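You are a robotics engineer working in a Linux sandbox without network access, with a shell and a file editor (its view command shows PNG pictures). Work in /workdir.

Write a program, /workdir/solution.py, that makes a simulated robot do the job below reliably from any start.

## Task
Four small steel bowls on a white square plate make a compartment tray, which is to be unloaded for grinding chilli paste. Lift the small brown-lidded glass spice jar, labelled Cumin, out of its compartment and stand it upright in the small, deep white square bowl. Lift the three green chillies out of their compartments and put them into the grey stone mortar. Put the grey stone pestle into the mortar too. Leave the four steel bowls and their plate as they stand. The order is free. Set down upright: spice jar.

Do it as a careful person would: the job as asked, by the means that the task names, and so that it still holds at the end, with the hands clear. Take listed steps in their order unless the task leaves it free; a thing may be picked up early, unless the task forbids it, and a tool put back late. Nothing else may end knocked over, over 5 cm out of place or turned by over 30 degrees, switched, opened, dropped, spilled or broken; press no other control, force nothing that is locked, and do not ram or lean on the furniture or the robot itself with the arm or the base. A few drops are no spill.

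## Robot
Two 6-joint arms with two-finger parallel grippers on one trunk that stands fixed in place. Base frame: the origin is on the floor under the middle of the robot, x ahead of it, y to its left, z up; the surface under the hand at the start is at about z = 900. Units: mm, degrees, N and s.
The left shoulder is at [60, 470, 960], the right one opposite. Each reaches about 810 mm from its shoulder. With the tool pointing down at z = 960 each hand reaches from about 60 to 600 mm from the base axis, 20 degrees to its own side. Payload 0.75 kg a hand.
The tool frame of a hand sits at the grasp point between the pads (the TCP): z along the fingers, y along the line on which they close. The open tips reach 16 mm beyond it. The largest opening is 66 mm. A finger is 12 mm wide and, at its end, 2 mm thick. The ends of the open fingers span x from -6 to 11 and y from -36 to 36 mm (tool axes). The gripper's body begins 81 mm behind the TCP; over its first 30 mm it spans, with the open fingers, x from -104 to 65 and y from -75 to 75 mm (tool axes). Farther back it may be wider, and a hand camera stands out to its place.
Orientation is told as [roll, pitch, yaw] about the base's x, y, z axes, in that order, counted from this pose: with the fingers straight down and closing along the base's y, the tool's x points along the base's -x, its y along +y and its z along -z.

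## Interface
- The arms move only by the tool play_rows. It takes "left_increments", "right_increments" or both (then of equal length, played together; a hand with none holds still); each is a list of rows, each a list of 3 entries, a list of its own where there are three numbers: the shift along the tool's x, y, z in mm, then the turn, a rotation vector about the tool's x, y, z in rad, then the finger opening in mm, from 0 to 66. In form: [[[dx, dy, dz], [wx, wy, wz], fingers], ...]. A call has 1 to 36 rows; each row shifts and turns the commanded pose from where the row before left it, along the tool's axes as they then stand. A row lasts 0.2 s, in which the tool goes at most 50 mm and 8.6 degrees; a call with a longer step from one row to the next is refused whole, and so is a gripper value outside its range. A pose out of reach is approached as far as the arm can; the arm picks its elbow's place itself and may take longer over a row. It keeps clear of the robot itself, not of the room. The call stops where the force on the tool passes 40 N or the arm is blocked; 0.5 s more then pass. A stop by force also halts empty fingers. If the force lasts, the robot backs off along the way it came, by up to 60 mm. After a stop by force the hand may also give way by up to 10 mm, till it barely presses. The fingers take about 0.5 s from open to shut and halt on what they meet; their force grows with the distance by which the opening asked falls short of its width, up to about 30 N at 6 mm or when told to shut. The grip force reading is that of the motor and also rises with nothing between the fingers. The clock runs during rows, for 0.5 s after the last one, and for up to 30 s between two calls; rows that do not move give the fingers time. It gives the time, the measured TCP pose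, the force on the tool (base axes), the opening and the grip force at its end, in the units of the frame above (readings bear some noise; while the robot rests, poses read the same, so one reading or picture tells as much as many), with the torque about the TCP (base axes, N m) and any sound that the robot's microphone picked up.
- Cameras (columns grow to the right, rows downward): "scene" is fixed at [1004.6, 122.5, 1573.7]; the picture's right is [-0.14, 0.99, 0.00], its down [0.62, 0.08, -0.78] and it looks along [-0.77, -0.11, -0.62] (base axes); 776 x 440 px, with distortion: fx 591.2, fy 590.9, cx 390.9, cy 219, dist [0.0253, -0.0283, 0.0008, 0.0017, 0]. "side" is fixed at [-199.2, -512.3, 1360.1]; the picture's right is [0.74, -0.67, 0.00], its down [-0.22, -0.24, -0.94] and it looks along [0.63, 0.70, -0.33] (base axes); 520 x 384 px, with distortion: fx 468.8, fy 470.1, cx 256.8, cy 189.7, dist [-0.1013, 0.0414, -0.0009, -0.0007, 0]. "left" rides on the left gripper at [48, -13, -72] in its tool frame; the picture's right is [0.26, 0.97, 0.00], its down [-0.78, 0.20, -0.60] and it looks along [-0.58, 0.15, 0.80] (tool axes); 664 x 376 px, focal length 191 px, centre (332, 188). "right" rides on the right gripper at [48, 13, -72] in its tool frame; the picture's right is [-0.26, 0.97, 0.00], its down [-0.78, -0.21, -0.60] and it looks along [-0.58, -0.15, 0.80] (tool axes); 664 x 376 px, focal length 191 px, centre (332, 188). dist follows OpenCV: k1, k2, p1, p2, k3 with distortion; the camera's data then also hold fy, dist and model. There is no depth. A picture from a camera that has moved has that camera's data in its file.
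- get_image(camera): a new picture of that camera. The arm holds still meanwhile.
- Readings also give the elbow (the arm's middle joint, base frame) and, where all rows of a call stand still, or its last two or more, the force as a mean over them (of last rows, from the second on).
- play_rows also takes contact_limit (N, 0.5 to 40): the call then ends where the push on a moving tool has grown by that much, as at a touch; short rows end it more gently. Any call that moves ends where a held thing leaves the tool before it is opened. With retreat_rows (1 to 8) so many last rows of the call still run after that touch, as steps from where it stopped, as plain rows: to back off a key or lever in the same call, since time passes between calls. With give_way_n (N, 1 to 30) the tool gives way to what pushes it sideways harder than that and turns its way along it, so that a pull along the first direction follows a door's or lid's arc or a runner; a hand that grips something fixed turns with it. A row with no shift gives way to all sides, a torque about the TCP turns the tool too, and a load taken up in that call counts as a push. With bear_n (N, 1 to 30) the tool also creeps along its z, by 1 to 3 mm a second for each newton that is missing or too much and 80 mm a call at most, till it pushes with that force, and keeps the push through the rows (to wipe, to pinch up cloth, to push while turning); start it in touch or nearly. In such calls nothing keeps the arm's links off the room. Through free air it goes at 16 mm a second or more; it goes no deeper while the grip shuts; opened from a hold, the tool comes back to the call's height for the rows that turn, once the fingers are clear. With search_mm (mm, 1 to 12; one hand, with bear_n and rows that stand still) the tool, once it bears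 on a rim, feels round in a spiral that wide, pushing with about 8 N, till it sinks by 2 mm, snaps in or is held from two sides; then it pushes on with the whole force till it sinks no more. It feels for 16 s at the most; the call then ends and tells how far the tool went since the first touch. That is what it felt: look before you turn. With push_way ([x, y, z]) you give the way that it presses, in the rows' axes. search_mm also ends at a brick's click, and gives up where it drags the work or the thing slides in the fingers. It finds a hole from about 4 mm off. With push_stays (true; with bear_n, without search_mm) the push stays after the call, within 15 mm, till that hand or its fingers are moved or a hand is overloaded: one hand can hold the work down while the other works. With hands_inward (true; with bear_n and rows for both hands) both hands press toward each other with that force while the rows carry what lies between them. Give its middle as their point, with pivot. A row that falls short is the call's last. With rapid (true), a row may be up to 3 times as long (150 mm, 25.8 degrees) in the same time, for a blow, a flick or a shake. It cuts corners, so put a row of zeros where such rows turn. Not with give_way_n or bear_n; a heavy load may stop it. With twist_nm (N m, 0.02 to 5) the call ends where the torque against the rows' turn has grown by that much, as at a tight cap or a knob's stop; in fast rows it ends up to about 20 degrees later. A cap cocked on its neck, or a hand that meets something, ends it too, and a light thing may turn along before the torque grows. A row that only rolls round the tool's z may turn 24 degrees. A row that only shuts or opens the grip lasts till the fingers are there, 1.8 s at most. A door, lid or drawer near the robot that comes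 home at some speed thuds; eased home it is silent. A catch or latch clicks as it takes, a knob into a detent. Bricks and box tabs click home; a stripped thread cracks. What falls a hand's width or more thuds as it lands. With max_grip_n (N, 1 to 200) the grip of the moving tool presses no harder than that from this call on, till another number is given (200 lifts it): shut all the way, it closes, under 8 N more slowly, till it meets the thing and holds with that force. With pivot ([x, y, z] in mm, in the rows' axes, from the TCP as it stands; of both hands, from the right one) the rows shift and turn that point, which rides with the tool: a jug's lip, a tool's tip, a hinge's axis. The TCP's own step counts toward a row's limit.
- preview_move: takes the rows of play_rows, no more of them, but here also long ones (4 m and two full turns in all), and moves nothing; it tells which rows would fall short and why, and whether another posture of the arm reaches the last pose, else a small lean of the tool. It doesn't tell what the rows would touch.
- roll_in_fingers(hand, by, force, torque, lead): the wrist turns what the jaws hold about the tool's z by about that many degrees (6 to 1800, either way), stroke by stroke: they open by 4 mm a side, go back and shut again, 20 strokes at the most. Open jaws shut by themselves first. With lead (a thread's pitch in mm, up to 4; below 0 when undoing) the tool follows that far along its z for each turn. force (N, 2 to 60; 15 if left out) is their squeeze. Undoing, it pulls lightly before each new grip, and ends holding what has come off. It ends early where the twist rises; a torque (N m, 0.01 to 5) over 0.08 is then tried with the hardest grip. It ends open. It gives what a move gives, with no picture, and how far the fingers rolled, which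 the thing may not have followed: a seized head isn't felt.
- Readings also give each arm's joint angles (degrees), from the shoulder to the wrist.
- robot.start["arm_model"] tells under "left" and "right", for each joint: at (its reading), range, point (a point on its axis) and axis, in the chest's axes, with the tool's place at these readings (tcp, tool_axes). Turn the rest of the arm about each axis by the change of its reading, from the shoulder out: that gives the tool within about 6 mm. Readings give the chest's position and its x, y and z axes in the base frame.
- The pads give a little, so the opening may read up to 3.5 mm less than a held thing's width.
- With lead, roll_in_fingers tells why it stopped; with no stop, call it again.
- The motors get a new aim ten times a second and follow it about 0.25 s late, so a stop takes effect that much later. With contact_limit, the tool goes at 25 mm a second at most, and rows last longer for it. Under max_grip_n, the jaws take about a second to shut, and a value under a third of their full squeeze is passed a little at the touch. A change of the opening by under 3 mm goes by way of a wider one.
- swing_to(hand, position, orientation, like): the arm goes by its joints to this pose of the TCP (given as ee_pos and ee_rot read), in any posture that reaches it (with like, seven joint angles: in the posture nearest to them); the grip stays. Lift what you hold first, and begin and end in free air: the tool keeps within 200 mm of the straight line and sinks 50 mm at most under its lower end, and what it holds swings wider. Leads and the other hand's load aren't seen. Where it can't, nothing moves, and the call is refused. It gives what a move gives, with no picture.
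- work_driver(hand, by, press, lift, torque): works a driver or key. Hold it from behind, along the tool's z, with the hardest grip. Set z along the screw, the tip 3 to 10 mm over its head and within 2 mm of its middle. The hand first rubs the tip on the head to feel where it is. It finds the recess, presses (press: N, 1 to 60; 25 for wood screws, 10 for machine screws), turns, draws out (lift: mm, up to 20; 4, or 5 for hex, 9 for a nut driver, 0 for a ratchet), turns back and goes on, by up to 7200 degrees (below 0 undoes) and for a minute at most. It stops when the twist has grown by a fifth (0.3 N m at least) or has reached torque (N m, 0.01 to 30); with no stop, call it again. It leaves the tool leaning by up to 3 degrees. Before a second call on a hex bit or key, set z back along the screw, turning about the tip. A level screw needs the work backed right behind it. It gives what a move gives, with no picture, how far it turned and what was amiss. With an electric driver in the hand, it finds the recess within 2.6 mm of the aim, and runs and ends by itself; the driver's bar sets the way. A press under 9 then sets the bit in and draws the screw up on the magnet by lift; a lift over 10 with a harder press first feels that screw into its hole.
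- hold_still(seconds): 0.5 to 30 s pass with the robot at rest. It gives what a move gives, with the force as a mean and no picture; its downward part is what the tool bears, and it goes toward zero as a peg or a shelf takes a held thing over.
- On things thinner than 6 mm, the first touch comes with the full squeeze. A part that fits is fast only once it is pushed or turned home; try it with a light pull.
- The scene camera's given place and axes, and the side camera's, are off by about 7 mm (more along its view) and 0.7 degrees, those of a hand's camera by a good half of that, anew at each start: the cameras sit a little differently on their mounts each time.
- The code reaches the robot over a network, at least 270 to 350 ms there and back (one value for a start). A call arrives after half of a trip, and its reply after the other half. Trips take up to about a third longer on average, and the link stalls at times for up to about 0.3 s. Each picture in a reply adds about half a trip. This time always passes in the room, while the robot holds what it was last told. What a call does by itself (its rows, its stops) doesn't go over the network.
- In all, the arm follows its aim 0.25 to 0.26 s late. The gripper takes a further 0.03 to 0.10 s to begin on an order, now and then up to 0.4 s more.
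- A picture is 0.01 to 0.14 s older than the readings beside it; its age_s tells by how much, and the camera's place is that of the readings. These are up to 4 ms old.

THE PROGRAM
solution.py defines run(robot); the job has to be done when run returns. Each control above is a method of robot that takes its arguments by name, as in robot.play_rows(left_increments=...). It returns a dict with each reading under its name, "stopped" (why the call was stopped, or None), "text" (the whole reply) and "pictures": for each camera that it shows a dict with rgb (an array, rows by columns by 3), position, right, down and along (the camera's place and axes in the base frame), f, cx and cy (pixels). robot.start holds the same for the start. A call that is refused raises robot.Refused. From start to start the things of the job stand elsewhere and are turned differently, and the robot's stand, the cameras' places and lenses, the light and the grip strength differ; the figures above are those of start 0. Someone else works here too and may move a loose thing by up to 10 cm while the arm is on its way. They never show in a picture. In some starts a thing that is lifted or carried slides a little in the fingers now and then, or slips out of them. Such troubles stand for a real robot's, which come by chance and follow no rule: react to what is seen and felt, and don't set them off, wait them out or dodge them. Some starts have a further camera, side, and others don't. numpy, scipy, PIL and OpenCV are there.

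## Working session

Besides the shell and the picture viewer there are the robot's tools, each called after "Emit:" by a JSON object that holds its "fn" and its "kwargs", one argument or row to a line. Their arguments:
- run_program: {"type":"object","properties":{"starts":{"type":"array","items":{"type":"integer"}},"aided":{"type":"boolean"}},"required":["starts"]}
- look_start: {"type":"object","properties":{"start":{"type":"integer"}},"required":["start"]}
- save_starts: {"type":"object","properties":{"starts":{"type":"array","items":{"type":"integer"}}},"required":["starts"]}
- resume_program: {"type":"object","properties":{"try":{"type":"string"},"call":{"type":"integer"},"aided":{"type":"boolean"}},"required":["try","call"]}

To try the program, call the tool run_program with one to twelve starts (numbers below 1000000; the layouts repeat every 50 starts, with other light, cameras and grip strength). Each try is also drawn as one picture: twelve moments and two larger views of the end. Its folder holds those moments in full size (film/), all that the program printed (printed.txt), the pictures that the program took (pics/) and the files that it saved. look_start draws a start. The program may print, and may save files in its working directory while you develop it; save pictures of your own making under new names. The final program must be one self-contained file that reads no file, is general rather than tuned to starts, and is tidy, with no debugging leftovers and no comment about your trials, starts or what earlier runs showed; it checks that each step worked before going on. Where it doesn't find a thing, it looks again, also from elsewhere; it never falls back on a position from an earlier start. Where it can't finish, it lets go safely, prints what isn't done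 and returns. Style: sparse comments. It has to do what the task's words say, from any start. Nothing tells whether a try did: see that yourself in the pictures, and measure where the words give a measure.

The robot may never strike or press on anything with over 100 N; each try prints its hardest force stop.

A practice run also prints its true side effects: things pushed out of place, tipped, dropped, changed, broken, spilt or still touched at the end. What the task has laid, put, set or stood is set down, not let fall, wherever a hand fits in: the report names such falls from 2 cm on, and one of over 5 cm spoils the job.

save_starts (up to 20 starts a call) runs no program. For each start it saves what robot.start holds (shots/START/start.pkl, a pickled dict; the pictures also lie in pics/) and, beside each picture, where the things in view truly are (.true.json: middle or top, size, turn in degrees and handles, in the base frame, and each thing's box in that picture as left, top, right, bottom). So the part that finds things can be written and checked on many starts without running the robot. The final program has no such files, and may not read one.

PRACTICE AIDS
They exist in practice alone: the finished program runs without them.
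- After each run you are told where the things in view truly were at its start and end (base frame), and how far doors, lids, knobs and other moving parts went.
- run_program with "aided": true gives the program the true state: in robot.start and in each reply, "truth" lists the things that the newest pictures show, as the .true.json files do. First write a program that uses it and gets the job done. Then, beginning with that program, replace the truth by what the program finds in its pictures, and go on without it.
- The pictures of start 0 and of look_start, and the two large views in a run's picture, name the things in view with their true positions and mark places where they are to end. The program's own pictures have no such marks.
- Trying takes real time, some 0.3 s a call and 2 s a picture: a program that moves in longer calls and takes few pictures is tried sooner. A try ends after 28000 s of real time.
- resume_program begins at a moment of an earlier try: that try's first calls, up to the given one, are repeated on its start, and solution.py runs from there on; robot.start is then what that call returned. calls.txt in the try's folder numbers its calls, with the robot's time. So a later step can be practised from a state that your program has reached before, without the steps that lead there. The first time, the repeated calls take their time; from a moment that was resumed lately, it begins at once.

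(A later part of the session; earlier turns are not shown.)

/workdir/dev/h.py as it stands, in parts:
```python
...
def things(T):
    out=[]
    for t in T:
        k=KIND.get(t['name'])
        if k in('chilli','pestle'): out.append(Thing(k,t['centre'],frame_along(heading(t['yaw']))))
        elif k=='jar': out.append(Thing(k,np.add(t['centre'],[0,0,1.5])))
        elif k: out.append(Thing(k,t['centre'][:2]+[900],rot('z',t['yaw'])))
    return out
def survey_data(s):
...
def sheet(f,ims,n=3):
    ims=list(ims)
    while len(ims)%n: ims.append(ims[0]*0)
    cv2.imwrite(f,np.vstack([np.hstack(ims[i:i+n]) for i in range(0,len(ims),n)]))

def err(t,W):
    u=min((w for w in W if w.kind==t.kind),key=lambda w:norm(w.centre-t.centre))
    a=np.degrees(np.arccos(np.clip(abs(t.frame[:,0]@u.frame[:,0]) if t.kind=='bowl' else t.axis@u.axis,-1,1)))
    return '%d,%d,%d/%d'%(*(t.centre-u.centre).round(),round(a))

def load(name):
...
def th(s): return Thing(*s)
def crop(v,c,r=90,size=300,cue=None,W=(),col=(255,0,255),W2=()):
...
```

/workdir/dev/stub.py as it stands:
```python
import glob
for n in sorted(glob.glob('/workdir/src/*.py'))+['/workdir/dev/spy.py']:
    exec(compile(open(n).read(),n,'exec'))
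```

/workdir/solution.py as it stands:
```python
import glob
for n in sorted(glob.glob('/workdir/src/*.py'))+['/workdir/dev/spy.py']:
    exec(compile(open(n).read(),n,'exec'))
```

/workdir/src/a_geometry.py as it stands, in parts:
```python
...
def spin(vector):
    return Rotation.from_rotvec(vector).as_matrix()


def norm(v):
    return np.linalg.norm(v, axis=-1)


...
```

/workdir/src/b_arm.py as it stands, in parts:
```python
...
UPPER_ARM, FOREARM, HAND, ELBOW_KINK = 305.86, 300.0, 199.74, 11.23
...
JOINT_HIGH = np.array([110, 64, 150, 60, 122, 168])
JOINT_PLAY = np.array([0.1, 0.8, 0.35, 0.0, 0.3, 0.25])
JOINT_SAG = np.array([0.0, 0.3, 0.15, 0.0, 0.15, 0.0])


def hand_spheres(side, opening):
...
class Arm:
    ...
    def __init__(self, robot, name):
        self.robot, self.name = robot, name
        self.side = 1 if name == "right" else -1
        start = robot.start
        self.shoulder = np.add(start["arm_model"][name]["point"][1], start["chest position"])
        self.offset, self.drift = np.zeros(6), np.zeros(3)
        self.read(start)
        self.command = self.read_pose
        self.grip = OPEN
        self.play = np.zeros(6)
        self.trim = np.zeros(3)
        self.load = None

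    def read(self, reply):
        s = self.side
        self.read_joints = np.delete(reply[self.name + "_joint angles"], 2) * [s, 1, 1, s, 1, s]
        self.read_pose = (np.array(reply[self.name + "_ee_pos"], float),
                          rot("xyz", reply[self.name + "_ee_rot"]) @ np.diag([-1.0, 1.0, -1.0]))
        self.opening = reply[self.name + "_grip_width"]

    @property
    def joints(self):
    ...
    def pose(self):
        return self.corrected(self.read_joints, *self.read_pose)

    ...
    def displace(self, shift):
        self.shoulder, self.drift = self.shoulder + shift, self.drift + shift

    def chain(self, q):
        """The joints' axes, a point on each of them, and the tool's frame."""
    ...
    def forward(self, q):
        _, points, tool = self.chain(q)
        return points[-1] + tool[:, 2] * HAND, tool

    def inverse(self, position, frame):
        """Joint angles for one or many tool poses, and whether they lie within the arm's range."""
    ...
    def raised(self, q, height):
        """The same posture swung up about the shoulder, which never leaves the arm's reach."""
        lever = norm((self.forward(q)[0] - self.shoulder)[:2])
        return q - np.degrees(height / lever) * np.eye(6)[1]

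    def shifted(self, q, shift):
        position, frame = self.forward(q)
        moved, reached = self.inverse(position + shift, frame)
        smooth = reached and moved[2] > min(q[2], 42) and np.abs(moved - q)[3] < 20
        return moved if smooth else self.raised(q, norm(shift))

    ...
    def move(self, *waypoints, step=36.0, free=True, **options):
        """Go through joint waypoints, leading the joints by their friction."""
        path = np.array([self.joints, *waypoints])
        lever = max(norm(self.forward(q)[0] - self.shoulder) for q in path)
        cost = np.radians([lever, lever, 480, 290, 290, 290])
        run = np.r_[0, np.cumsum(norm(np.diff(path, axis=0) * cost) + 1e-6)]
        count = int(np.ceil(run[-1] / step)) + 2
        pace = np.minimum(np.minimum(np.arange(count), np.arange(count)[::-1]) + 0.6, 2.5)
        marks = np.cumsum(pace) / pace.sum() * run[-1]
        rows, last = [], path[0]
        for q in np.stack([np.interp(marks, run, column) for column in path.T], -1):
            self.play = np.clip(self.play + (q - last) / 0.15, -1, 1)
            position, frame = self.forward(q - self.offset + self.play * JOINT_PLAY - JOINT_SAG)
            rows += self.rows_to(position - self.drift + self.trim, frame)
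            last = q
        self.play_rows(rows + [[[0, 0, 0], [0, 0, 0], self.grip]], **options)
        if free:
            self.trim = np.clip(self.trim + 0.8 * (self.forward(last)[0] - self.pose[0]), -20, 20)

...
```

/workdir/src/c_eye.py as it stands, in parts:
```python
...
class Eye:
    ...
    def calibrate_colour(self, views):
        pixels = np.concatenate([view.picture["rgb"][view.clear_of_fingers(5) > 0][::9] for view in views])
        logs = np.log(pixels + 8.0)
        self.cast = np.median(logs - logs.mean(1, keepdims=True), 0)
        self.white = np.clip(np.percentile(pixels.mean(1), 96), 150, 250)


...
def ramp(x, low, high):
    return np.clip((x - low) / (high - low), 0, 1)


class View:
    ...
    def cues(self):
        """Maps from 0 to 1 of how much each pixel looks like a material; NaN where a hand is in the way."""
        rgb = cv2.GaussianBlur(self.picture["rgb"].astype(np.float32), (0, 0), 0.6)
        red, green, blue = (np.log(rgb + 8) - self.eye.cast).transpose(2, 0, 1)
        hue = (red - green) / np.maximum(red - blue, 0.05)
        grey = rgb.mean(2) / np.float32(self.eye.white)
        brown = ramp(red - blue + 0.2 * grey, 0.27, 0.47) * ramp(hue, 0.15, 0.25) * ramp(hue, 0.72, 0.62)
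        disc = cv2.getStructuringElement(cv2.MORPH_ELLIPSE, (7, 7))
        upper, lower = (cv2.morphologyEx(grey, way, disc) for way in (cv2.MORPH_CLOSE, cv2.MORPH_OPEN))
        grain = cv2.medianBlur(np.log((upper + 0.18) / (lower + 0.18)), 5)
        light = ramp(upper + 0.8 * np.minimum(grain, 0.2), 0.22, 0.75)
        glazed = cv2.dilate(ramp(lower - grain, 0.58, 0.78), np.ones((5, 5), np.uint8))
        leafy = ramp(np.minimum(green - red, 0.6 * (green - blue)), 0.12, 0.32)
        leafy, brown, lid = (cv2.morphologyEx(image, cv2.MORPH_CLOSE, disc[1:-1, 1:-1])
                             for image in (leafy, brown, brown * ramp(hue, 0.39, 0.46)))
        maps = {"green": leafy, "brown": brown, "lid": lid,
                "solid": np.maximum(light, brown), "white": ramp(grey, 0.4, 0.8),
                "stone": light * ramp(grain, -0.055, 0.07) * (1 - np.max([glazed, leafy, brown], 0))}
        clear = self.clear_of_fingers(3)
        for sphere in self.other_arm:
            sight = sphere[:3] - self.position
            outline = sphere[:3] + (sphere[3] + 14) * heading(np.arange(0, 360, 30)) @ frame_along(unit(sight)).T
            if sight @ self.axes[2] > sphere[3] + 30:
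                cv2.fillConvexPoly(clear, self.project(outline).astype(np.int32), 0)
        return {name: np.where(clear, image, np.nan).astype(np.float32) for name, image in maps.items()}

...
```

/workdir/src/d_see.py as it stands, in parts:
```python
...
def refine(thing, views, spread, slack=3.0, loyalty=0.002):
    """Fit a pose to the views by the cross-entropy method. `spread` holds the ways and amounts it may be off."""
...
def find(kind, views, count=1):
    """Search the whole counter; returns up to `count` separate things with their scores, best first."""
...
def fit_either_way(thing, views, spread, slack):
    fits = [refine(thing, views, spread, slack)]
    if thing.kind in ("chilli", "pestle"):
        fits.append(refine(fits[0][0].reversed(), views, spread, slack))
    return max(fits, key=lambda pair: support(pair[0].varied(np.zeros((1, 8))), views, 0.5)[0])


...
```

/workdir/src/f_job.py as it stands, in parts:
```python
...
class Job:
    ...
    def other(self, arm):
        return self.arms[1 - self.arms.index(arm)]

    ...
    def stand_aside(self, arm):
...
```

View /workdir/dev/g1.png

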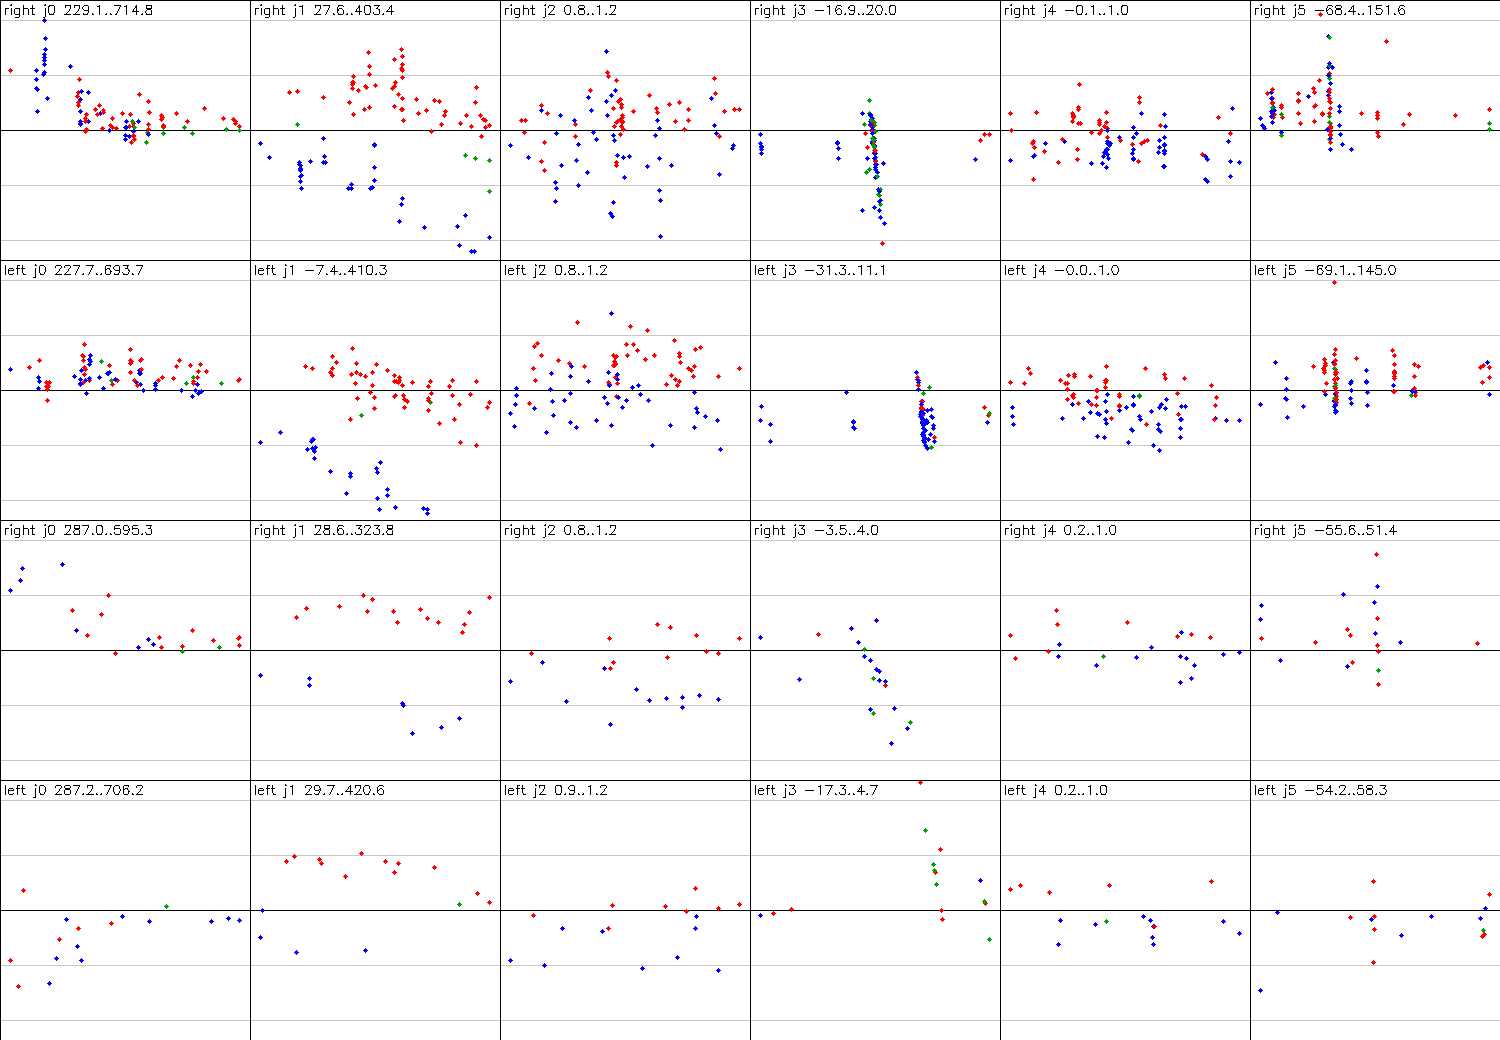

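```bash
cd /workdir && cat > dev/m2.py <<'EOF'
from h import *
np.set_printoptions(precision=2)
for name in sys.argv[1:]:
    A,E,V,L=load(name)
    for h,a in A.items():
        a.displace(-a.drift); p0,r0=a.read_pose
        M=[m for m in L['moves'] if m['h']==h and m['caller']!='set_down']
        CP=np.array([m['cmd'][0] for m in M]); CR=np.array([m['cmd'][1] for m in M]); QR=np.array([a.inverse(*m['read'])[0] for m in M]); P=np.array([m['play'] for m in M])
        g=np.array([(norm((a.chain(q)[1][2]-a.shoulder)[:2])*np.sign(q[1]+11)+.5*norm((a.chain(q)[1][3]-a.chain(q)[1][2])[:2]))/400 for q in QR])
        def res(x):
            R=spin(np.radians(x[3:6])); q=a.inverse(p0+x[:3]+(CP-p0)@R.T,R@CR)[0]
            r=q-QR-P*x[6:12]; r[:,1]-=x[12]*g+x[13]*g*P[:,1]; r[:,2]-=x[14]; r[:,4]-=x[15]*np.sin(np.radians(QR[:,1]+QR[:,2]+QR[:,4]))
            return r.ravel()
        f=least_squares(res,np.zeros(16),loss='soft_l1',f_scale=.2); x=f.x
        print(name,h,L['start'][h+'_ee_pos'],L['start'][h+'_ee_rot'],'shift',x[:3],'rot',x[3:6],'\n    play',x[6:12],'sag1,play1g,sag2,sag4',x[12:],'rms',f.fun.reshape(-1,6).std(0))
EOF
export OMP_NUM_THREADS=1 OPENBLAS_NUM_THREADS=1; python3 dev/m2.py 008_start1 008_start0; python3 - <<'EOF'
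import pickle
for s in range(8):
    d=pickle.load(open(f'/workdir/shots/{s}/start.pkl','rb')); print(s,d['left_ee_pos'],d['left_ee_rot'],d['right_ee_pos'],d['right_ee_rot'])
EOF
```

```text
008_start1 right [301.2, -186.7, 1176.6] [-0.5, 0.4, 0.1] shift [-1.11 -2.37  6.37] rot [ 0.79 -0.7   0.02] 
    play [0.08 0.62 0.36 0.08 0.17 0.17] sag1,play1g,sag2,sag4 [-1.59  0.51 -0.41 -0.32] rms [0.18 0.3  0.48 0.21 0.27 0.27]
008_start1 left [300.4, 469.7, 1172.4] [0.1, 0.3, 0.0] shift [-0.49 -0.    3.03] rot [ 0.02 -0.65 -0.07] 
    play [0.14 0.63 0.38 0.06 0.24 0.18] sag1,play1g,sag2,sag4 [-1.89  0.74 -0.32 -0.26] rms [0.12 0.26 0.31 0.23 0.22 0.25]
008_start0 right [261.2, -126.8, 1176.5] [-0.6, 0.3, 0.1] shift [-2.6  -3.49  7.63] rot [ 0.98 -0.53  0.02] 
    play [ 0.15  0.32  0.43 -0.11  0.19  0.06] sag1,play1g,sag2,sag4 [-2.38  0.99 -0.36  0.09] rms [0.12 0.27 0.25 0.4  0.25 0.37]
008_start0 left [269.3, 109.2, 1176.3] [0.6, 0.3, 0.0] shift [-0.89  2.77  6.8 ] rot [-0.83 -0.59 -0.01] 
    play [0.09 0.57 0.44 0.   0.34 0.08] sag1,play1g,sag2,sag4 [-1.39  0.5  -0.54 -0.07] rms [0.13 0.13 0.24 0.27 0.14 0.27]
0 [269.3, 109.2, 1176.3] [0.6, 0.3, 0.0] [261.2, -126.8, 1176.5] [-0.6, 0.3, 0.1]
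1 [300.4, 469.7, 1172.4] [0.1, 0.3, 0.0] [301.2, -186.7, 1176.6] [-0.5, 0.4, 0.1]
2 [300.5, 469.8, 1174.5] [0.0, 0.4, 0.2] [294.6, -197.9, 1177.0] [-0.5, 0.3, 0.0]
3 [270.5, 106.9, 1176.7] [0.5, 0.2, 0.0] [262.5, -123.9, 1176.9] [-0.6, 0.2, 0.0]
4 [301.0, 470.1, 1173.8] [-0.1, 0.4, -0.1] [262.9, -122.9, 1176.9] [-0.5, 0.3, 0.1]
5 [300.5, 470.1, 1173.0] [0.1, 0.4, 0.1] [263.6, -122.2, 1176.0] [-0.6, 0.3, 0.1]
6 [300.7, 470.1, 1172.8] [-0.1, 0.3, 0.0] [264.1, -120.8, 1176.0] [-0.7, 0.3, 0.0]
7 [300.7, 470.0, 1173.4] [-0.1, 0.4, 0.0] [256.8, -134.8, 1177.1] [-0.6, 0.3, 0.1]
```

```bash
cd /workdir && python3 - <<'EOF'
import re
s=open('src/b_arm.py').read()
s=s.replace('''JOINT_PLAY = np.array([0.1, 0.8, 0.35, 0.0, 0.3, 0.25])
JOINT_SAG = np.array([0.0, 0.3, 0.15, 0.0, 0.15, 0.0])

''','''

def joint_lag(q, play):
    """How far the soft joints rest behind their command; `play`, from -1 to 1, tells which way they last turned."""
    upper, forearm, hand = np.sin(np.radians([q[1] + ELBOW_KINK, q[1] + q[2], q[1] + q[2] + q[4]]))
    weight = 0.76 * upper + 0.38 * forearm
    return play * [0.1, 0.55 + 0.6 * weight, 0.4, 0, 0.24, 0.12] - [0, 1.6 * weight, 0.4, 0, 0.2 * hand, 0]

''')
s=s.replace("self.play * JOINT_PLAY - JOINT_SAG","joint_lag(q, self.play)").replace("(q - last) / 0.15","(q - last) / 0.4")
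s=s.replace("        self.command = self.read_pose\n","        self.command = self.forward(self.read_joints - [0, 0.5, 0.4, 0, 0, 0])\n")
s=s.replace('''        self.opening = reply[self.name + "_grip_width"]
''','''        self.opening = reply[self.name + "_grip_width"]
        self.force = np.array(reply[self.name + "_force"], float)
''')
open('src/b_arm.py','w').write(s)
EOF
cat > dev/exp1.py <<'EOF'
import glob
for n in sorted(glob.glob('/workdir/src/*.py')): exec(compile(open(n).read(),n,'exec'))
np.set_printoptions(suppress=True,linewidth=200,precision=0)
def run(robot):
    f=open('log.txt','w'); J=Job(robot)
    for a in J.arms:
        J.stand_aside(J.other(a))
        for q2 in (70,56,48,42,37):
            out='%s q2=%d'%(a.name,q2)
            q=np.array([35*a.side*a.side*(1 if a.name=='right' else -1),0,q2,0,0,0.]); q[1]=62-q2/2; q[4]=135-q[1]-q2
            try:
                a.move(a.raised(q,70))
                for tgt,st,n in ((q,16,'dn'),(a.raised(q,4),16,'u4'),(q,16,'d4'),(a.shifted(q,60*UP),18,'up'),(q,36,'dn'),(a.raised(q,100),36,'rs'),(q+[0,-12,14,0,0,0],36,'in'),(a.raised(q,60),36,'out')):
                    a.move(tgt,step=st); out+=' |%s F%d e%.1f'%(n,norm(a.force),(a.pose[0]-a.forward(tgt)[0])[2])
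            except Setback as e: out+=' STOP '+n
            print(out,a.forward(q)[0],file=f,flush=True)
EOF
cp dev/exp1.py solution.py
```

```text
(no output)
```

Emit:
{"fn": "run_program", "kwargs": {
  "starts": [0,1,2,3],
  "aided": true
}}

```text
start 0: the program ran to its end; ended at 209 s after 92 calls; force stops 0; side effects: none; picture: runs/009_start0/film.png
truly, at the start (base frame, mm): spice jar middle [403.0, -73.0, 957.0], turned -90.0 degrees; square bowl middle [326.0, 71.0, 929.0], turned 1.0 degrees; chilli middle [403.0, -167.0, 949.0], turned -90.0 degrees; mortar middle [521.0, 117.0, 945.0], turned -89.0 degrees; chilli middle [497.0, -73.0, 949.0], turned -90.0 degrees; chilli middle [497.0, -167.0, 949.0], turned -90.0 degrees; pestle middle [371.0, 267.0, 919.0], turned 107.0 degrees; lid middle [403.0, -73.0, 1001.0], turned -90.0 degrees; small steel bowl middle [403.0, -167.0, 921.0], turned -90.0 degrees; small steel bowl middle [403.0, -73.0, 921.0], turned -90.0 degrees; square plate middle [450.0, -120.0, 908.0], turned -90.0 degrees; small steel bowl middle [497.0, -167.0, 921.0], turned -90.0 degrees; small steel bowl middle [497.0, -73.0, 921.0], turned -90.0 degrees; chilli paste bowl middle [585.0, 297.0, 918.0], turned -90.0 degrees
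truly, at the end (base frame, mm): spice jar middle [403.0, -73.0, 957.0], turned -90.0 degrees; square bowl middle [326.0, 71.0, 929.0], turned 1.0 degrees; chilli middle [403.0, -167.0, 949.0], turned -90.0 degrees; mortar middle [521.0, 117.0, 945.0], turned -89.0 degrees; chilli middle [497.0, -73.0, 949.0], turned -90.0 degrees; chilli middle [497.0, -167.0, 949.0], turned -90.0 degrees; pestle middle [371.0, 267.0, 919.0], turned 107.0 degrees; strainer middle [797.0, 106.0, 976.0], turned -139.0 degrees; small steel bowl middle [497.0, -73.0, 921.0], turned -90.0 degrees; chilli paste bowl middle [585.0, 297.0, 918.0], turned -90.0 degrees; coconut pulp middle [861.0, 160.0, 967.0]; socket switch middle [532.0, -680.0, 1109.0], turned to 8.0 degrees (shut -8.0, open 8.0); lid middle [403.0, -73.0, 1001.0], turned -90.0 degrees; steel pot middle [863.0, 161.0, 950.0], turned -90.0 degrees; mixer plug middle [610.0, -673.0, 1110.0], turned 180.0 degrees; square plate middle [646.0, 356.0, 908.0], turned -85.0 degrees
truly, parts that move: mixer speed dial turns from 0 (shut) to 105 (open) degrees: -0 at the start, -0 to -0 on the way, -0 at the end; top right counter unit drawer slides from 0 (shut) to 475 (open) mm: 0 at the start, 0 to 0 on the way, 0 at the end; socket switch turns from -8 (shut) to 8 (open) degrees: 8 at the start, 8 to 8 on the way, 8 at the end

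start 1: the program ran to its end; ended at 199 s after 90 calls; force stops 1, the hardest at 40 N; side effects: none; picture: runs/009_start1/film.png
truly, at the start (base frame, mm): spice jar middle [403.0, -123.0, 957.0], turned -90.0 degrees; square bowl middle [310.0, 94.0, 929.0], turned 87.0 degrees; chilli middle [403.0, -217.0, 949.0], turned -90.0 degrees; mortar middle [504.0, 59.0, 945.0], turned 160.0 degrees; chilli middle [497.0, -123.0, 949.0], turned -90.0 degrees; chilli middle [497.0, -217.0, 949.0], turned -90.0 degrees; pestle middle [382.0, 271.0, 919.0], turned 61.0 degrees; lid middle [403.0, -123.0, 1001.0], turned -90.0 degrees; small steel bowl middle [403.0, -217.0, 921.0], turned -90.0 degrees; small steel bowl middle [403.0, -123.0, 921.0], turned -90.0 degrees; square plate middle [450.0, -170.0, 908.0], turned -90.0 degrees; small steel bowl middle [497.0, -217.0, 921.0], turned -90.0 degrees; small steel bowl middle [497.0, -123.0, 921.0], turned -90.0 degrees; measuring jug middle [650.0, 585.0, 972.0], turned -110.0 degrees; chilli paste bowl middle [585.0, 247.0, 918.0], turned -90.0 degrees
truly, at the end (base frame, mm): spice jar middle [403.0, -123.0, 957.0], turned -90.0 degrees; square bowl middle [310.0, 94.0, 929.0], turned 87.0 degrees; chilli middle [403.0, -217.0, 949.0], turned -90.0 degrees; mortar middle [504.0, 59.0, 945.0], turned 160.0 degrees; chilli middle [497.0, -123.0, 949.0], turned -90.0 degrees; chilli middle [497.0, -217.0, 949.0], turned -90.0 degrees; pestle middle [382.0, 271.0, 919.0], turned 61.0 degrees; strainer middle [797.0, 56.0, 976.0], turned -139.0 degrees; chilli paste bowl middle [585.0, 247.0, 918.0], turned -90.0 degrees; coconut pulp middle [861.0, 110.0, 967.0]; steel pot middle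 [863.0, 111.0, 950.0], turned -90.0 degrees; square plate middle [645.0, 306.0, 908.0], turned -85.0 degrees; small steel bowl middle [497.0, -123.0, 921.0], turned -90.0 degrees; lid middle [403.0, -123.0, 1001.0], turned -90.0 degrees; socket switch middle [532.0, -730.0, 1109.0], turned to 8.0 degrees (shut -8.0, open 8.0); peeled garlic clove middle [560.0, -478.0, 908.0]
truly, parts that move: mixer speed dial turns from 0 (shut) to 105 (open) degrees: -0 at the start, -0 to -0 on the way, -0 at the end; socket switch turns from -8 (shut) to 8 (open) degrees: 8 at the start, 8 to 8 on the way, 8 at the end

start 2: the program ran to its end; ended at 198 s after 92 calls; force stops 0; side effects: none; picture: runs/009_start2/film.png
truly, at the start (base frame, mm): spice jar middle [403.0, -123.0, 957.0], turned -90.0 degrees; square bowl middle [313.0, 63.0, 929.0], turned -89.0 degrees; chilli middle [403.0, -217.0, 949.0], turned -90.0 degrees; mortar middle [492.0, 60.0, 945.0], turned 177.0 degrees; chilli middle [497.0, -123.0, 949.0], turned -90.0 degrees; chilli middle [497.0, -217.0, 949.0], turned -90.0 degrees; pestle middle [405.0, 297.0, 919.0], turned -113.0 degrees; lid middle [403.0, -123.0, 1001.0], turned -90.0 degrees; small steel bowl middle [403.0, -217.0, 921.0], turned -90.0 degrees; small steel bowl middle [403.0, -123.0, 921.0], turned -90.0 degrees; square plate middle [450.0, -170.0, 908.0], turned -90.0 degrees; small steel bowl middle [497.0, -217.0, 921.0], turned -90.0 degrees; small steel bowl middle [497.0, -123.0, 921.0], turned -90.0 degrees; measuring jug middle [650.0, 585.0, 972.0], turned -110.0 degrees; chilli paste bowl middle [585.0, 247.0, 918.0], turned -90.0 degrees
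truly, at the end (base frame, mm): spice jar middle [403.0, -123.0, 957.0], turned -90.0 degrees; square bowl middle [313.0, 63.0, 929.0], turned -89.0 degrees; chilli middle [403.0, -217.0, 949.0], turned -90.0 degrees; mortar middle [492.0, 60.0, 945.0], turned 177.0 degrees; chilli middle [497.0, -123.0, 949.0], turned -90.0 degrees; chilli middle [497.0, -217.0, 949.0], turned -90.0 degrees; pestle middle [405.0, 297.0, 919.0], turned -113.0 degrees; strainer middle [797.0, 56.0, 976.0], turned -139.0 degrees; chilli paste bowl middle [585.0, 247.0, 918.0], turned -90.0 degrees; coconut pulp middle [861.0, 110.0, 967.0]; steel pot middle [863.0, 111.0, 950.0], turned -90.0 degrees; small steel bowl middle [497.0, -123.0, 921.0], turned -90.0 degrees; square plate middle [645.0, 306.0, 908.0], turned -85.0 degrees; lid middle [403.0, -123.0, 1001.0], turned -90.0 degrees; socket switch middle [532.0, -730.0, 1109.0], turned to 8.0 degrees (shut -8.0, open 8.0); peeled garlic clove middle [560.0, -478.0, 908.0]
truly, parts that move: mixer speed dial turns from 0 (shut) to 105 (open) degrees: -0 at the start, -0 to -0 on the way, -0 at the end; socket switch turns from -8 (shut) to 8 (open) degrees: 8 at the start, 8 to 8 on the way, 8 at the end

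start 3: the program ran to its end; ended at 203 s after 92 calls; force stops 0; side effects: none; picture: runs/009_start3/film.png
truly, at the start (base frame, mm): spice jar middle [403.0, -123.0, 957.0], turned -90.0 degrees; square bowl middle [336.0, 57.0, 929.0], turned 121.0 degrees; chilli middle [403.0, -217.0, 949.0], turned -90.0 degrees; mortar middle [519.0, 38.0, 945.0], turned -9.0 degrees; chilli middle [497.0, -123.0, 949.0], turned -90.0 degrees; chilli middle [497.0, -217.0, 949.0], turned -90.0 degrees; pestle middle [397.0, 273.0, 919.0], turned -6.0 degrees; lid middle [403.0, -123.0, 1001.0], turned -90.0 degrees; small steel bowl middle [403.0, -123.0, 921.0], turned -90.0 degrees; small steel bowl middle [403.0, -217.0, 921.0], turned -90.0 degrees; square plate middle [450.0, -170.0, 908.0], turned -90.0 degrees; small steel bowl middle [497.0, -123.0, 921.0], turned -90.0 degrees; small steel bowl middle [497.0, -217.0, 921.0], turned -90.0 degrees; chilli paste bowl middle [585.0, 247.0, 918.0], turned -90.0 degrees
truly, at the end (base frame, mm): spice jar middle [403.0, -123.0, 957.0], turned -90.0 degrees; square bowl middle [336.0, 57.0, 929.0], turned 121.0 degrees; chilli middle [403.0, -217.0, 949.0], turned -90.0 degrees; mortar middle [519.0, 38.0, 945.0], turned -9.0 degrees; chilli middle [497.0, -123.0, 949.0], turned -90.0 degrees; chilli middle [497.0, -217.0, 949.0], turned -90.0 degrees; pestle middle [397.0, 273.0, 919.0], turned -6.0 degrees; strainer middle [797.0, 56.0, 976.0], turned -139.0 degrees; chilli paste bowl middle [585.0, 247.0, 918.0], turned -90.0 degrees; coconut pulp middle [861.0, 110.0, 967.0]; steel pot middle [863.0, 111.0, 950.0], turned -90.0 degrees; square plate middle [645.0, 306.0, 908.0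], turned -85.0 degrees; small steel bowl middle [497.0, -123.0, 921.0], turned -90.0 degrees; lid middle [403.0, -123.0, 1001.0], turned -90.0 degrees; socket switch middle [532.0, -730.0, 1109.0], turned to 8.0 degrees (shut -8.0, open 8.0); peeled garlic clove middle [560.0, -478.0, 908.0]
truly, parts that move: mixer speed dial turns from 0 (shut) to 105 (open) degrees: -0 at the start, -0 to -0 on the way, -0 at the end; socket switch turns from -8 (shut) to 8 (open) degrees: 8 at the start, 8 to 8 on the way, 8 at the end
```

```bash
cd /workdir && cat runs/009*/log.txt; cp dev/stub.py solution.py
```

```text
right q2=70 |dn F3 e0.7 |u4 F16 e-2.7 |d4 F22 e2.1 |up F13 e-4.4 |dn F13 e4.2 |rs F21 e-1.3 |in F20 e-0.2 |out F21 e1.2 [ 575. -110. 1023.]
right q2=56 |dn F7 e2.4 |u4 F1 e-1.1 |d4 F7 e1.9 |up F14 e-4.6 |dn F26 e2.3 |rs F29 e2.5 |in F17 e-4.0 |out F9 e1.3 [ 599.  -92. 1034.]
right q2=48 |dn F16 e3.2 |u4 F21 e-5.7 |d4 F24 e2.1 |up F19 e0.5 |dn F9 e1.4 |rs F9 e-2.4 |in F25 e0.4 |out F29 e1.8 [ 610.  -85. 1040.]
right q2=42 |dn F20 e0.4 |u4 F6 e1.0 |d4 F1 e-3.3 |up F25 e3.5 |dn F25 e-0.8 |rs F10 e-5.3 |in F17 e1.7 |out F32 e3.4 [ 618.  -80. 1043.]
right q2=37 |dn F34 e-0.5 |u4 F33 e-1.7 |d4 F18 e2.7 |up F23 e0.4 |dn F22 e-5.6 |rs F8 e2.1 |in F31 e1.6 |out F26 e0.4 [ 623.  -76. 1045.]
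left q2=70 |dn F12 e2.9 |u4 F4 e-1.1 |d4 F1 e-1.6 |up F16 e-6.5 |dn F10 e3.3 |rs F18 e-0.2 |in F22 e0.4 |out F21 e1.5 [ 575.  110. 1023.]
left q2=56 |dn F28 e-0.1 |u4 F22 e-3.3 |d4 F20 e0.8 |up F16 e-0.3 |dn F11 e4.1 |rs F8 e-5.9 |in F25 e1.5 |out F19 e2.4 [ 599.   92. 1034.]
left q2=48 |dn F33 e-0.1 |u4 F26 e-1.5 |d4 F17 e-1.2 |up F15 e-0.1 |dn F7 e3.0 |rs F24 e-2.1 |in F28 e0.6 |out F32 e1.5 [ 610.   84. 1040.]
left q2=42 |dn F12 e5.6 |u4 F13 e-0.4 |d4 F15 e-3.5 |up F22 e-0.4 |dn F4 e4.5 |rs F13 e-2.9 |in F29 e-4.4 |out F34 e1.2 [ 618.   79. 1043.]
left q2=37 |dn F15 e2.3 |u4 F18 e-2.0 |d4 F20 e-4.0 |up F11 e3.1 |dn F12 e3.8 |rs F34 e-1.1 |in F33 e-3.3 |out F36 e1.3 [ 623.   76. 1045.]
right q2=70 |dn F17 e-1.3 |u4 F18 e1.4 |d4 F4 e2.6 |up F10 e-7.8 |dn F25 e3.5 |rs F8 e-1.4 |in F20 e4.0 |out F20 e-0.4 [ 575. -110. 1022.]
right q2=56 |dn F3 e3.8 |u4 F16 e-6.2 |d4 F5 e-2.9 |up F9 e2.8 |dn F7 e4.1 |rs F16 e-4.3 |in F23 e1.2 |out F18 e0.2 [ 599.  -92. 1034.]
right q2=48 |dn F6 e3.8 |u4 F31 e-14.5 |d4 F15 e11.6 |up F31 e-1.0 |dn F17 e-1.0 |rs F12 e0.0 |in F27 e1.4 |out F27 e0.1 [ 611.  -84. 1039.]
right q2=42 |dn F10 e2.5 |u4 F17 e-2.7 |d4 F31 e0.4 |up F11 e2.2 |dn F18 e1.3 |rs F9 e-4.6 |in F27 e0.9 |out F30 e0.4 [ 618.  -80. 1043.]
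right q2=37 |dn F7 e1.2 |u4 F21 e-1.9 |d4 F34 e1.4 |up F26 e1.3 |dn F10 e-1.2 |rs F7 e-2.6 |in F30 e2.3 |out F31 e0.7 [ 623.  -76. 1045.]
left q2=70 |dn F22 e0.6 |u4 F2 e-3.5 |d4 F12 e0.6 |up F10 e0.8 |dn F14 e0.9 |rs F13 e-8.6 |in F21 e4.2 |out F8 e6.0 [ 575.  110. 1022.]
left q2=56 |dn F13 e2.3 |u4 F14 e-3.0 |d4 F21 e-4.7 |up F11 e-1.7 |dn F8 e6.9 |rs F14 e-6.9 |in F26 e1.8 |out F26 e4.4 [ 599.   92. 1034.]
left q2=48 |dn F6 e3.3 |u4 F26 e-6.3 |d4 F33 e-0.9 |up F16 e-4.1 |dn F5 e6.9 |rs F26 e-4.3 |in F29 e1.1 |out F29 e4.2 [ 611.   84. 1039.]
left q2=42 |dn F19 e0.4 |u4 F15 e-8.9 |d4 F11 e3.7 |up F37 e-1.0 |dn F29 e0.5 |rs F7 e-3.4 |in F31 e1.7 |out F32 e6.3 [ 618.   80. 1043.]
left q2=37 |dn F18 e-0.5 |u4 F28 e-2.1 |d4 F35 e-4.4 |up F9 e-0.2 |dn F6 e5.4 STOP rs [ 623.   76. 1045.]
right q2=70 |dn F5 e0.1 |u4 F14 e-3.7 |d4 F4 e0.8 |up F12 e7.1 |dn F13 e1.9 |rs F19 e-6.3 |in F15 e0.2 |out F21 e0.4 [ 575. -110. 1022.]
right q2=56 |dn F11 e-0.3 |u4 F9 e-4.8 |d4 F4 e-0.8 |up F7 e-2.3 |dn F15 e4.9 |rs F16 e-0.8 |in F23 e3.5 |out F6 e3.9 [ 599.  -92. 1034.]
right q2=48 |dn F17 e0.5 |u4 F13 e-3.2 |d4 F7 e0.6 |up F10 e-0.5 |dn F4 e2.2 |rs F14 e-4.4 |in F22 e2.0 |out F28 e2.1 [ 611.  -84. 1039.]
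right q2=42 |dn F9 e5.7 |u4 F23 e-11.5 |d4 F26 e4.1 |up F32 e0.4 |dn F12 e-1.5 |rs F27 e2.1 |in F28 e-1.1 |out F31 e2.4 [ 618.  -79. 1043.]
right q2=37 |dn F33 e0.1 |u4 F33 e1.2 |d4 F16 e-5.3 |up F7 e1.8 |dn F27 e-0.4 |rs F28 e-0.1 |in F29 e2.2 |out F33 e0.9 [ 623.  -76. 1045.]
left q2=70 |dn F4 e0.2 |u4 F17 e-6.5 |d4 F11 e-1.2 |up F13 e6.8 |dn F10 e-1.2 |rs F7 e-7.4 |in F21 e1.6 |out F21 e3.5 [ 575.  110. 1022.]
left q2=56 |dn F5 e3.0 |u4 F18 e-4.9 |d4 F11 e0.1 |up F11 e-5.4 |dn F6 e5.7 |rs F15 e-5.0 |in F25 e1.9 |out F15 e5.0 [ 599.   92. 1034.]
left q2=48 |dn F6 e2.0 |u4 F12 e-6.3 |d4 F9 e1.4 |up F12 e-4.1 |dn F8 e5.8 |rs F16 e-5.7 |in F27 e0.8 |out F29 e5.0 [ 611.   85. 1039.]
left q2=42 |dn F15 e2.1 |u4 F10 e-1.8 |d4 F20 e-2.1 |up F7 e-3.7 |dn F19 e3.1 |rs F8 e-6.6 |in F22 e3.9 |out F29 e4.2 [ 618.   80. 1043.]
left q2=37 |dn F4 e-1.9 |u4 F31 e3.1 |d4 F20 e1.2 |up F6 e-7.7 |dn F17 e2.3 |rs F32 e-2.8 |in F31 e1.1 |out F33 e5.4 [ 623.   76. 1045.]
right q2=70 |dn F13 e-1.8 |u4 F20 e1.4 |d4 F8 e1.7 |up F10 e-6.9 |dn F16 e3.9 |rs F24 e-1.5 |in F18 e2.1 |out F20 e2.0 [ 574. -110. 1023.]
right q2=56 |dn F10 e1.4 |u4 F5 e-2.9 |d4 F16 e0.9 |up F11 e-1.0 |dn F20 e3.3 |rs F8 e-7.1 |in F18 e1.6 |out F14 e4.7 [ 599.  -92. 1034.]
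right q2=48 |dn F8 e6.0 |u4 F9 e-1.5 |d4 F20 e-1.6 |up F18 e-2.2 |dn F20 e0.7 |rs F8 e-5.1 |in F27 e-1.5 |out F27 e2.9 [ 610.  -85. 1040.]
right q2=42 |dn F10 e-0.1 |u4 F4 e-3.5 |d4 F27 e2.0 |up F23 e-1.5 |dn F9 e2.9 |rs F15 e-0.6 |in F30 e-3.3 |out F20 e3.7 [ 617.  -80. 1043.]
right q2=37 |dn F34 e0.1 |u4 F36 e-3.9 |d4 F27 e5.1 |up F31 e-4.4 |dn F5 e6.3 |rs F8 e-5.5 |in F29 e-0.4 |out F34 e2.8 [ 622.  -76. 1045.]
left q2=70 |dn F16 e1.1 |u4 F13 e-4.5 |d4 F8 e-1.7 |up F8 e-0.6 |dn F5 e7.2 |rs F20 e-5.4 |in F12 e-0.3 |out F20 e4.2 [ 574.  110. 1023.]
left q2=56 |dn F16 e0.5 |u4 F17 e-3.6 |d4 F24 e3.1 |up F26 e-1.6 |dn F4 e0.9 |rs F15 e-0.4 |in F22 e-3.6 |out F25 e4.5 [ 599.   92. 1034.]
left q2=48 |dn F7 e5.0 |u4 F9 e-2.1 |d4 F7 e-1.6 |up F8 e-3.3 |dn F25 e2.1 |rs F25 e-3.1 |in F24 e-0.7 |out F18 e2.5 [ 610.   84. 1040.]
left q2=42 |dn F8 e-1.1 |u4 F29 e0.7 |d4 F6 e-2.2 |up F34 e-2.1 |dn F4 e2.8 |rs F32 e-2.2 |in F27 e-1.1 |out F30 e5.6 [ 617.   79. 1043.]
left q2=37 |dn F9 e2.7 |u4 F5 e-5.1 |d4 F10 e-1.2 |up F35 e4.5 |dn F28 e-0.5 |rs F8 e-3.1 |in F30 e-2.4 |out F31 e4.3 [ 622.   76. 1045.]
```

```bash
cd /workdir && python3 - <<'EOF'
s=open('src/c_eye.py').read()
s=s.replace("leafy = ramp(np.minimum(green - red, 0.6 * (green - blue)), 0.12, 0.32)","leafy = ramp(np.minimum(green - red, 0.6 * (green - blue)) * np.exp(green / 2), 0.55, 1.5)")
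open('src/c_eye.py','w').write(s)
EOF
cat > dev/c2.py <<'EOF'
from h import *
ims=[]
A,E,V,L=load('008_start1')
for i,c,r in ((8,(450,-170,949),140),(7,(450,-170,949),140),(50,(403,-217,949),100),(83,(480,-217,949),100),(85,(480,-217,949),100),(86,(480,-217,1016),100),(48,(514,70,1080),100),(98,(504,59,970),110),(96,(504,59,970),110)):
    ims+=[crop(V[i],c,r,240),crop(V[i],c,r,240,'green')]
for s in (2,5,9):
    A,E,V,W=survey_data(s)
    for e in E.values(): e.calibrate_colour([v for v in V if v.eye is e][3:])
    v=V[5]; v.id=s; v.h='r'; c=np.mean([w.centre for w in W if w.kind=='chilli'],0)
    ims+=[crop(v,c,160,240),crop(v,c,160,240,'green')]
sheet('/workdir/dev/g1.png',ims,6)
EOF
export OMP_NUM_THREADS=1 OPENBLAS_NUM_THREADS=1; python3 dev/c2.py
```

```text
(no output)
```

View /workdir/dev/g1.png

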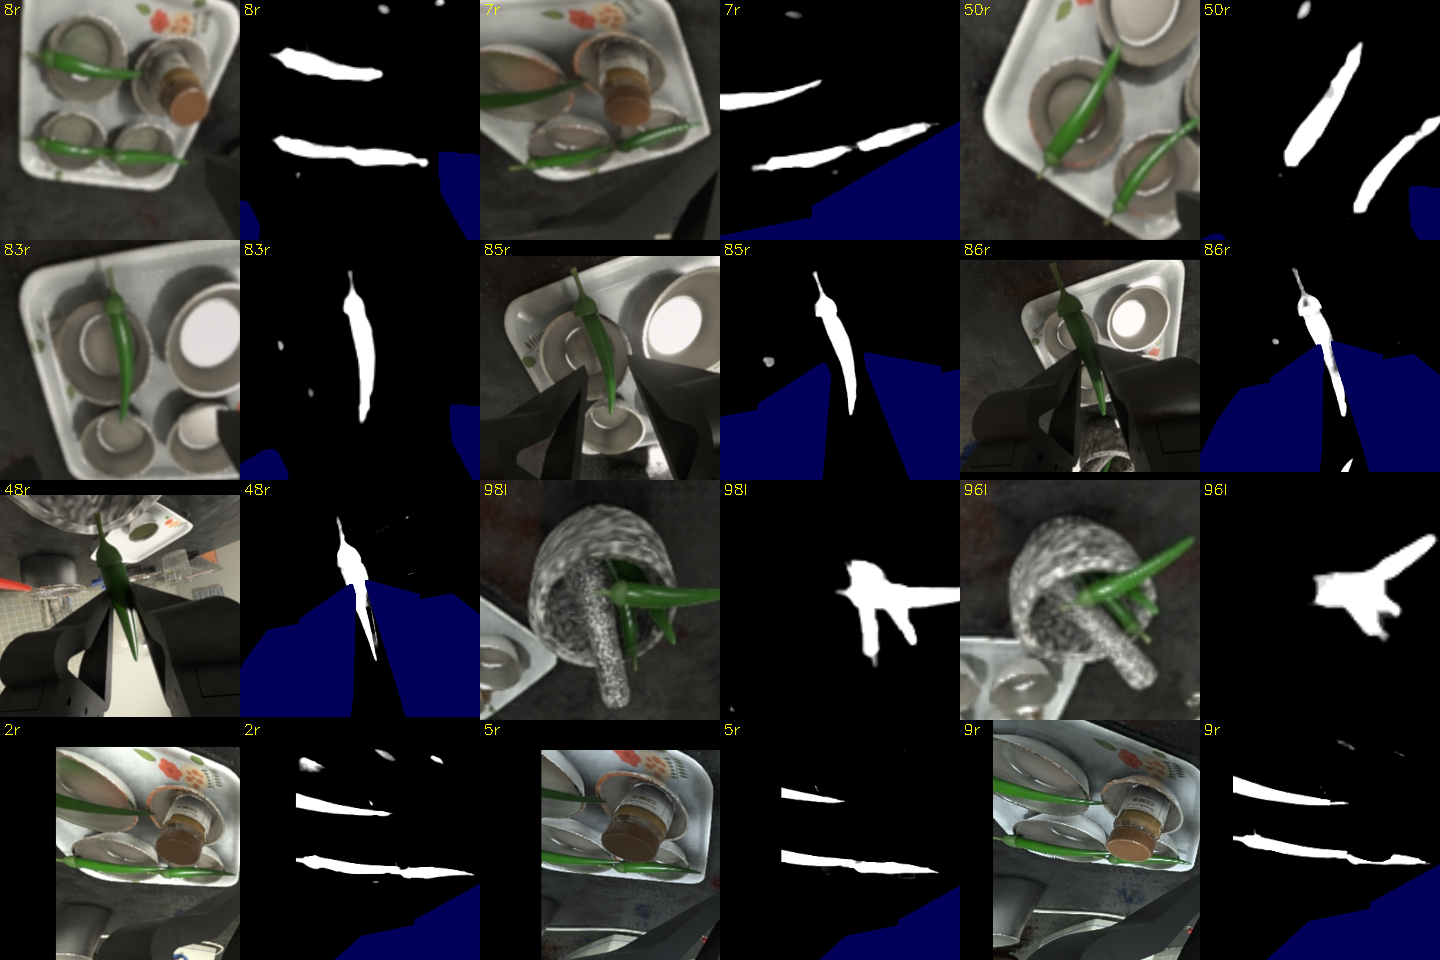

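```bash
cd /workdir && python3 - <<'EOF'
s=open('src/c_eye.py').read()
s=s.replace("leafy = ramp(np.minimum(green - red, 0.6 * (green - blue)) * np.exp(green / 2), 0.55, 1.5)","""leafy = np.minimum(green - red, 0.6 * (green - blue)) * np.exp(green / 2)
        leafy = ramp(leafy / np.maximum(0.42 * cv2.dilate(leafy, disc), 1), 0.55, 1.45)""")
open('src/c_eye.py','w').write(s)
EOF
cat > dev/c3.py <<'EOF'
from h import *
ims=[]
for name in('008_start1','008_start0'):
    A,E,V,L=load(name)
    for e in L['events']:
        vs=[V[i] for i in e['views']]
        if e['name']=='stock' and e['clock']<500:
            W=things([t for v in vs for t in v.truth]); print(name,e['clock'],[('%.2f'%s,err(t,W)) for t,s in find('chilli',vs,3)])
        if e['name']=='inspect' and e['thing'][0]=='chilli' and e['clock']<600:
            W=things([t for v in vs for t in v.truth]); t=th(e['thing']); w=min((w for w in W if w.kind=='chilli'),key=lambda w:norm(w.centre-t.centre))
            t,s=fit_either_way(w,vs,6*FREEDOM['chilli'],5.); print('  ',e['views'],'%.2f'%s,err(t,W),t.bend,end=' ')
            vs+=[V[vs[-1].id+2]]
            t,s=refine(t,vs,3*FREEDOM['chilli']); print('%.2f'%s,err(t,W),t.bend)
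            ims+=[crop(v,t.centre,80,240,W=[t]) for v in vs]
sheet('/workdir/dev/g1.png',ims,6)
EOF
export OMP_NUM_THREADS=1 OPENBLAS_NUM_THREADS=1; python3 dev/c3.py
```

```text
008_start1 77.8 [('0.80', '0,-2,-5/2'), ('0.66', '-1,-2,2/0'), ('0.61', '0,-4,0/1'), ('0.15', '273,381,-38/81')]
008_start1 145.5 [('0.82', '-1,-2,-4/3'), ('0.67', '-1,-3,2/0'), ('0.57', '-1,-3,0/0')]
   [42, 43] 0.80 -4,-3,-2/7 [1.1 1.8] 0.78 -3,-3,-3/7 [0.4 2.3]
   [49, 50] 0.71 -2,-4,2/1 [-1.  -5.5] 0.73 -1,-2,-1/3 [-2.6 -4.2]
008_start1 476.7 [('0.82', '2,-3,1/11'), ('0.74', '-4,-3,-1/2'), ('0.40', '-8,-10,12/46'), ('0.36', '2,2,0/53'), ('0.29', '14,-5,-19/130'), ('0.15', '270,162,-74/133')]
   [75, 76] 0.66 3,1,-2/7 [-6.3 -0.5] 0.56 1,1,-1/7 [-5.4 -0. ]
   [82, 83] 0.59 -3,-1,-3/1 [6.  1.2] 0.48 -3,-1,-5/1 [5.6 2.3]
008_start0 81.0 [('0.81', '-2,-10,-7/3'), ('0.74', '-1,-9,-3/2'), ('0.64', '-3,-10,-1/1')]
   [25, 26] 0.77 -4,-8,-6/5 [-0.9  6.6] 0.69 -7,-10,-4/3 [0.8 4.8]
```

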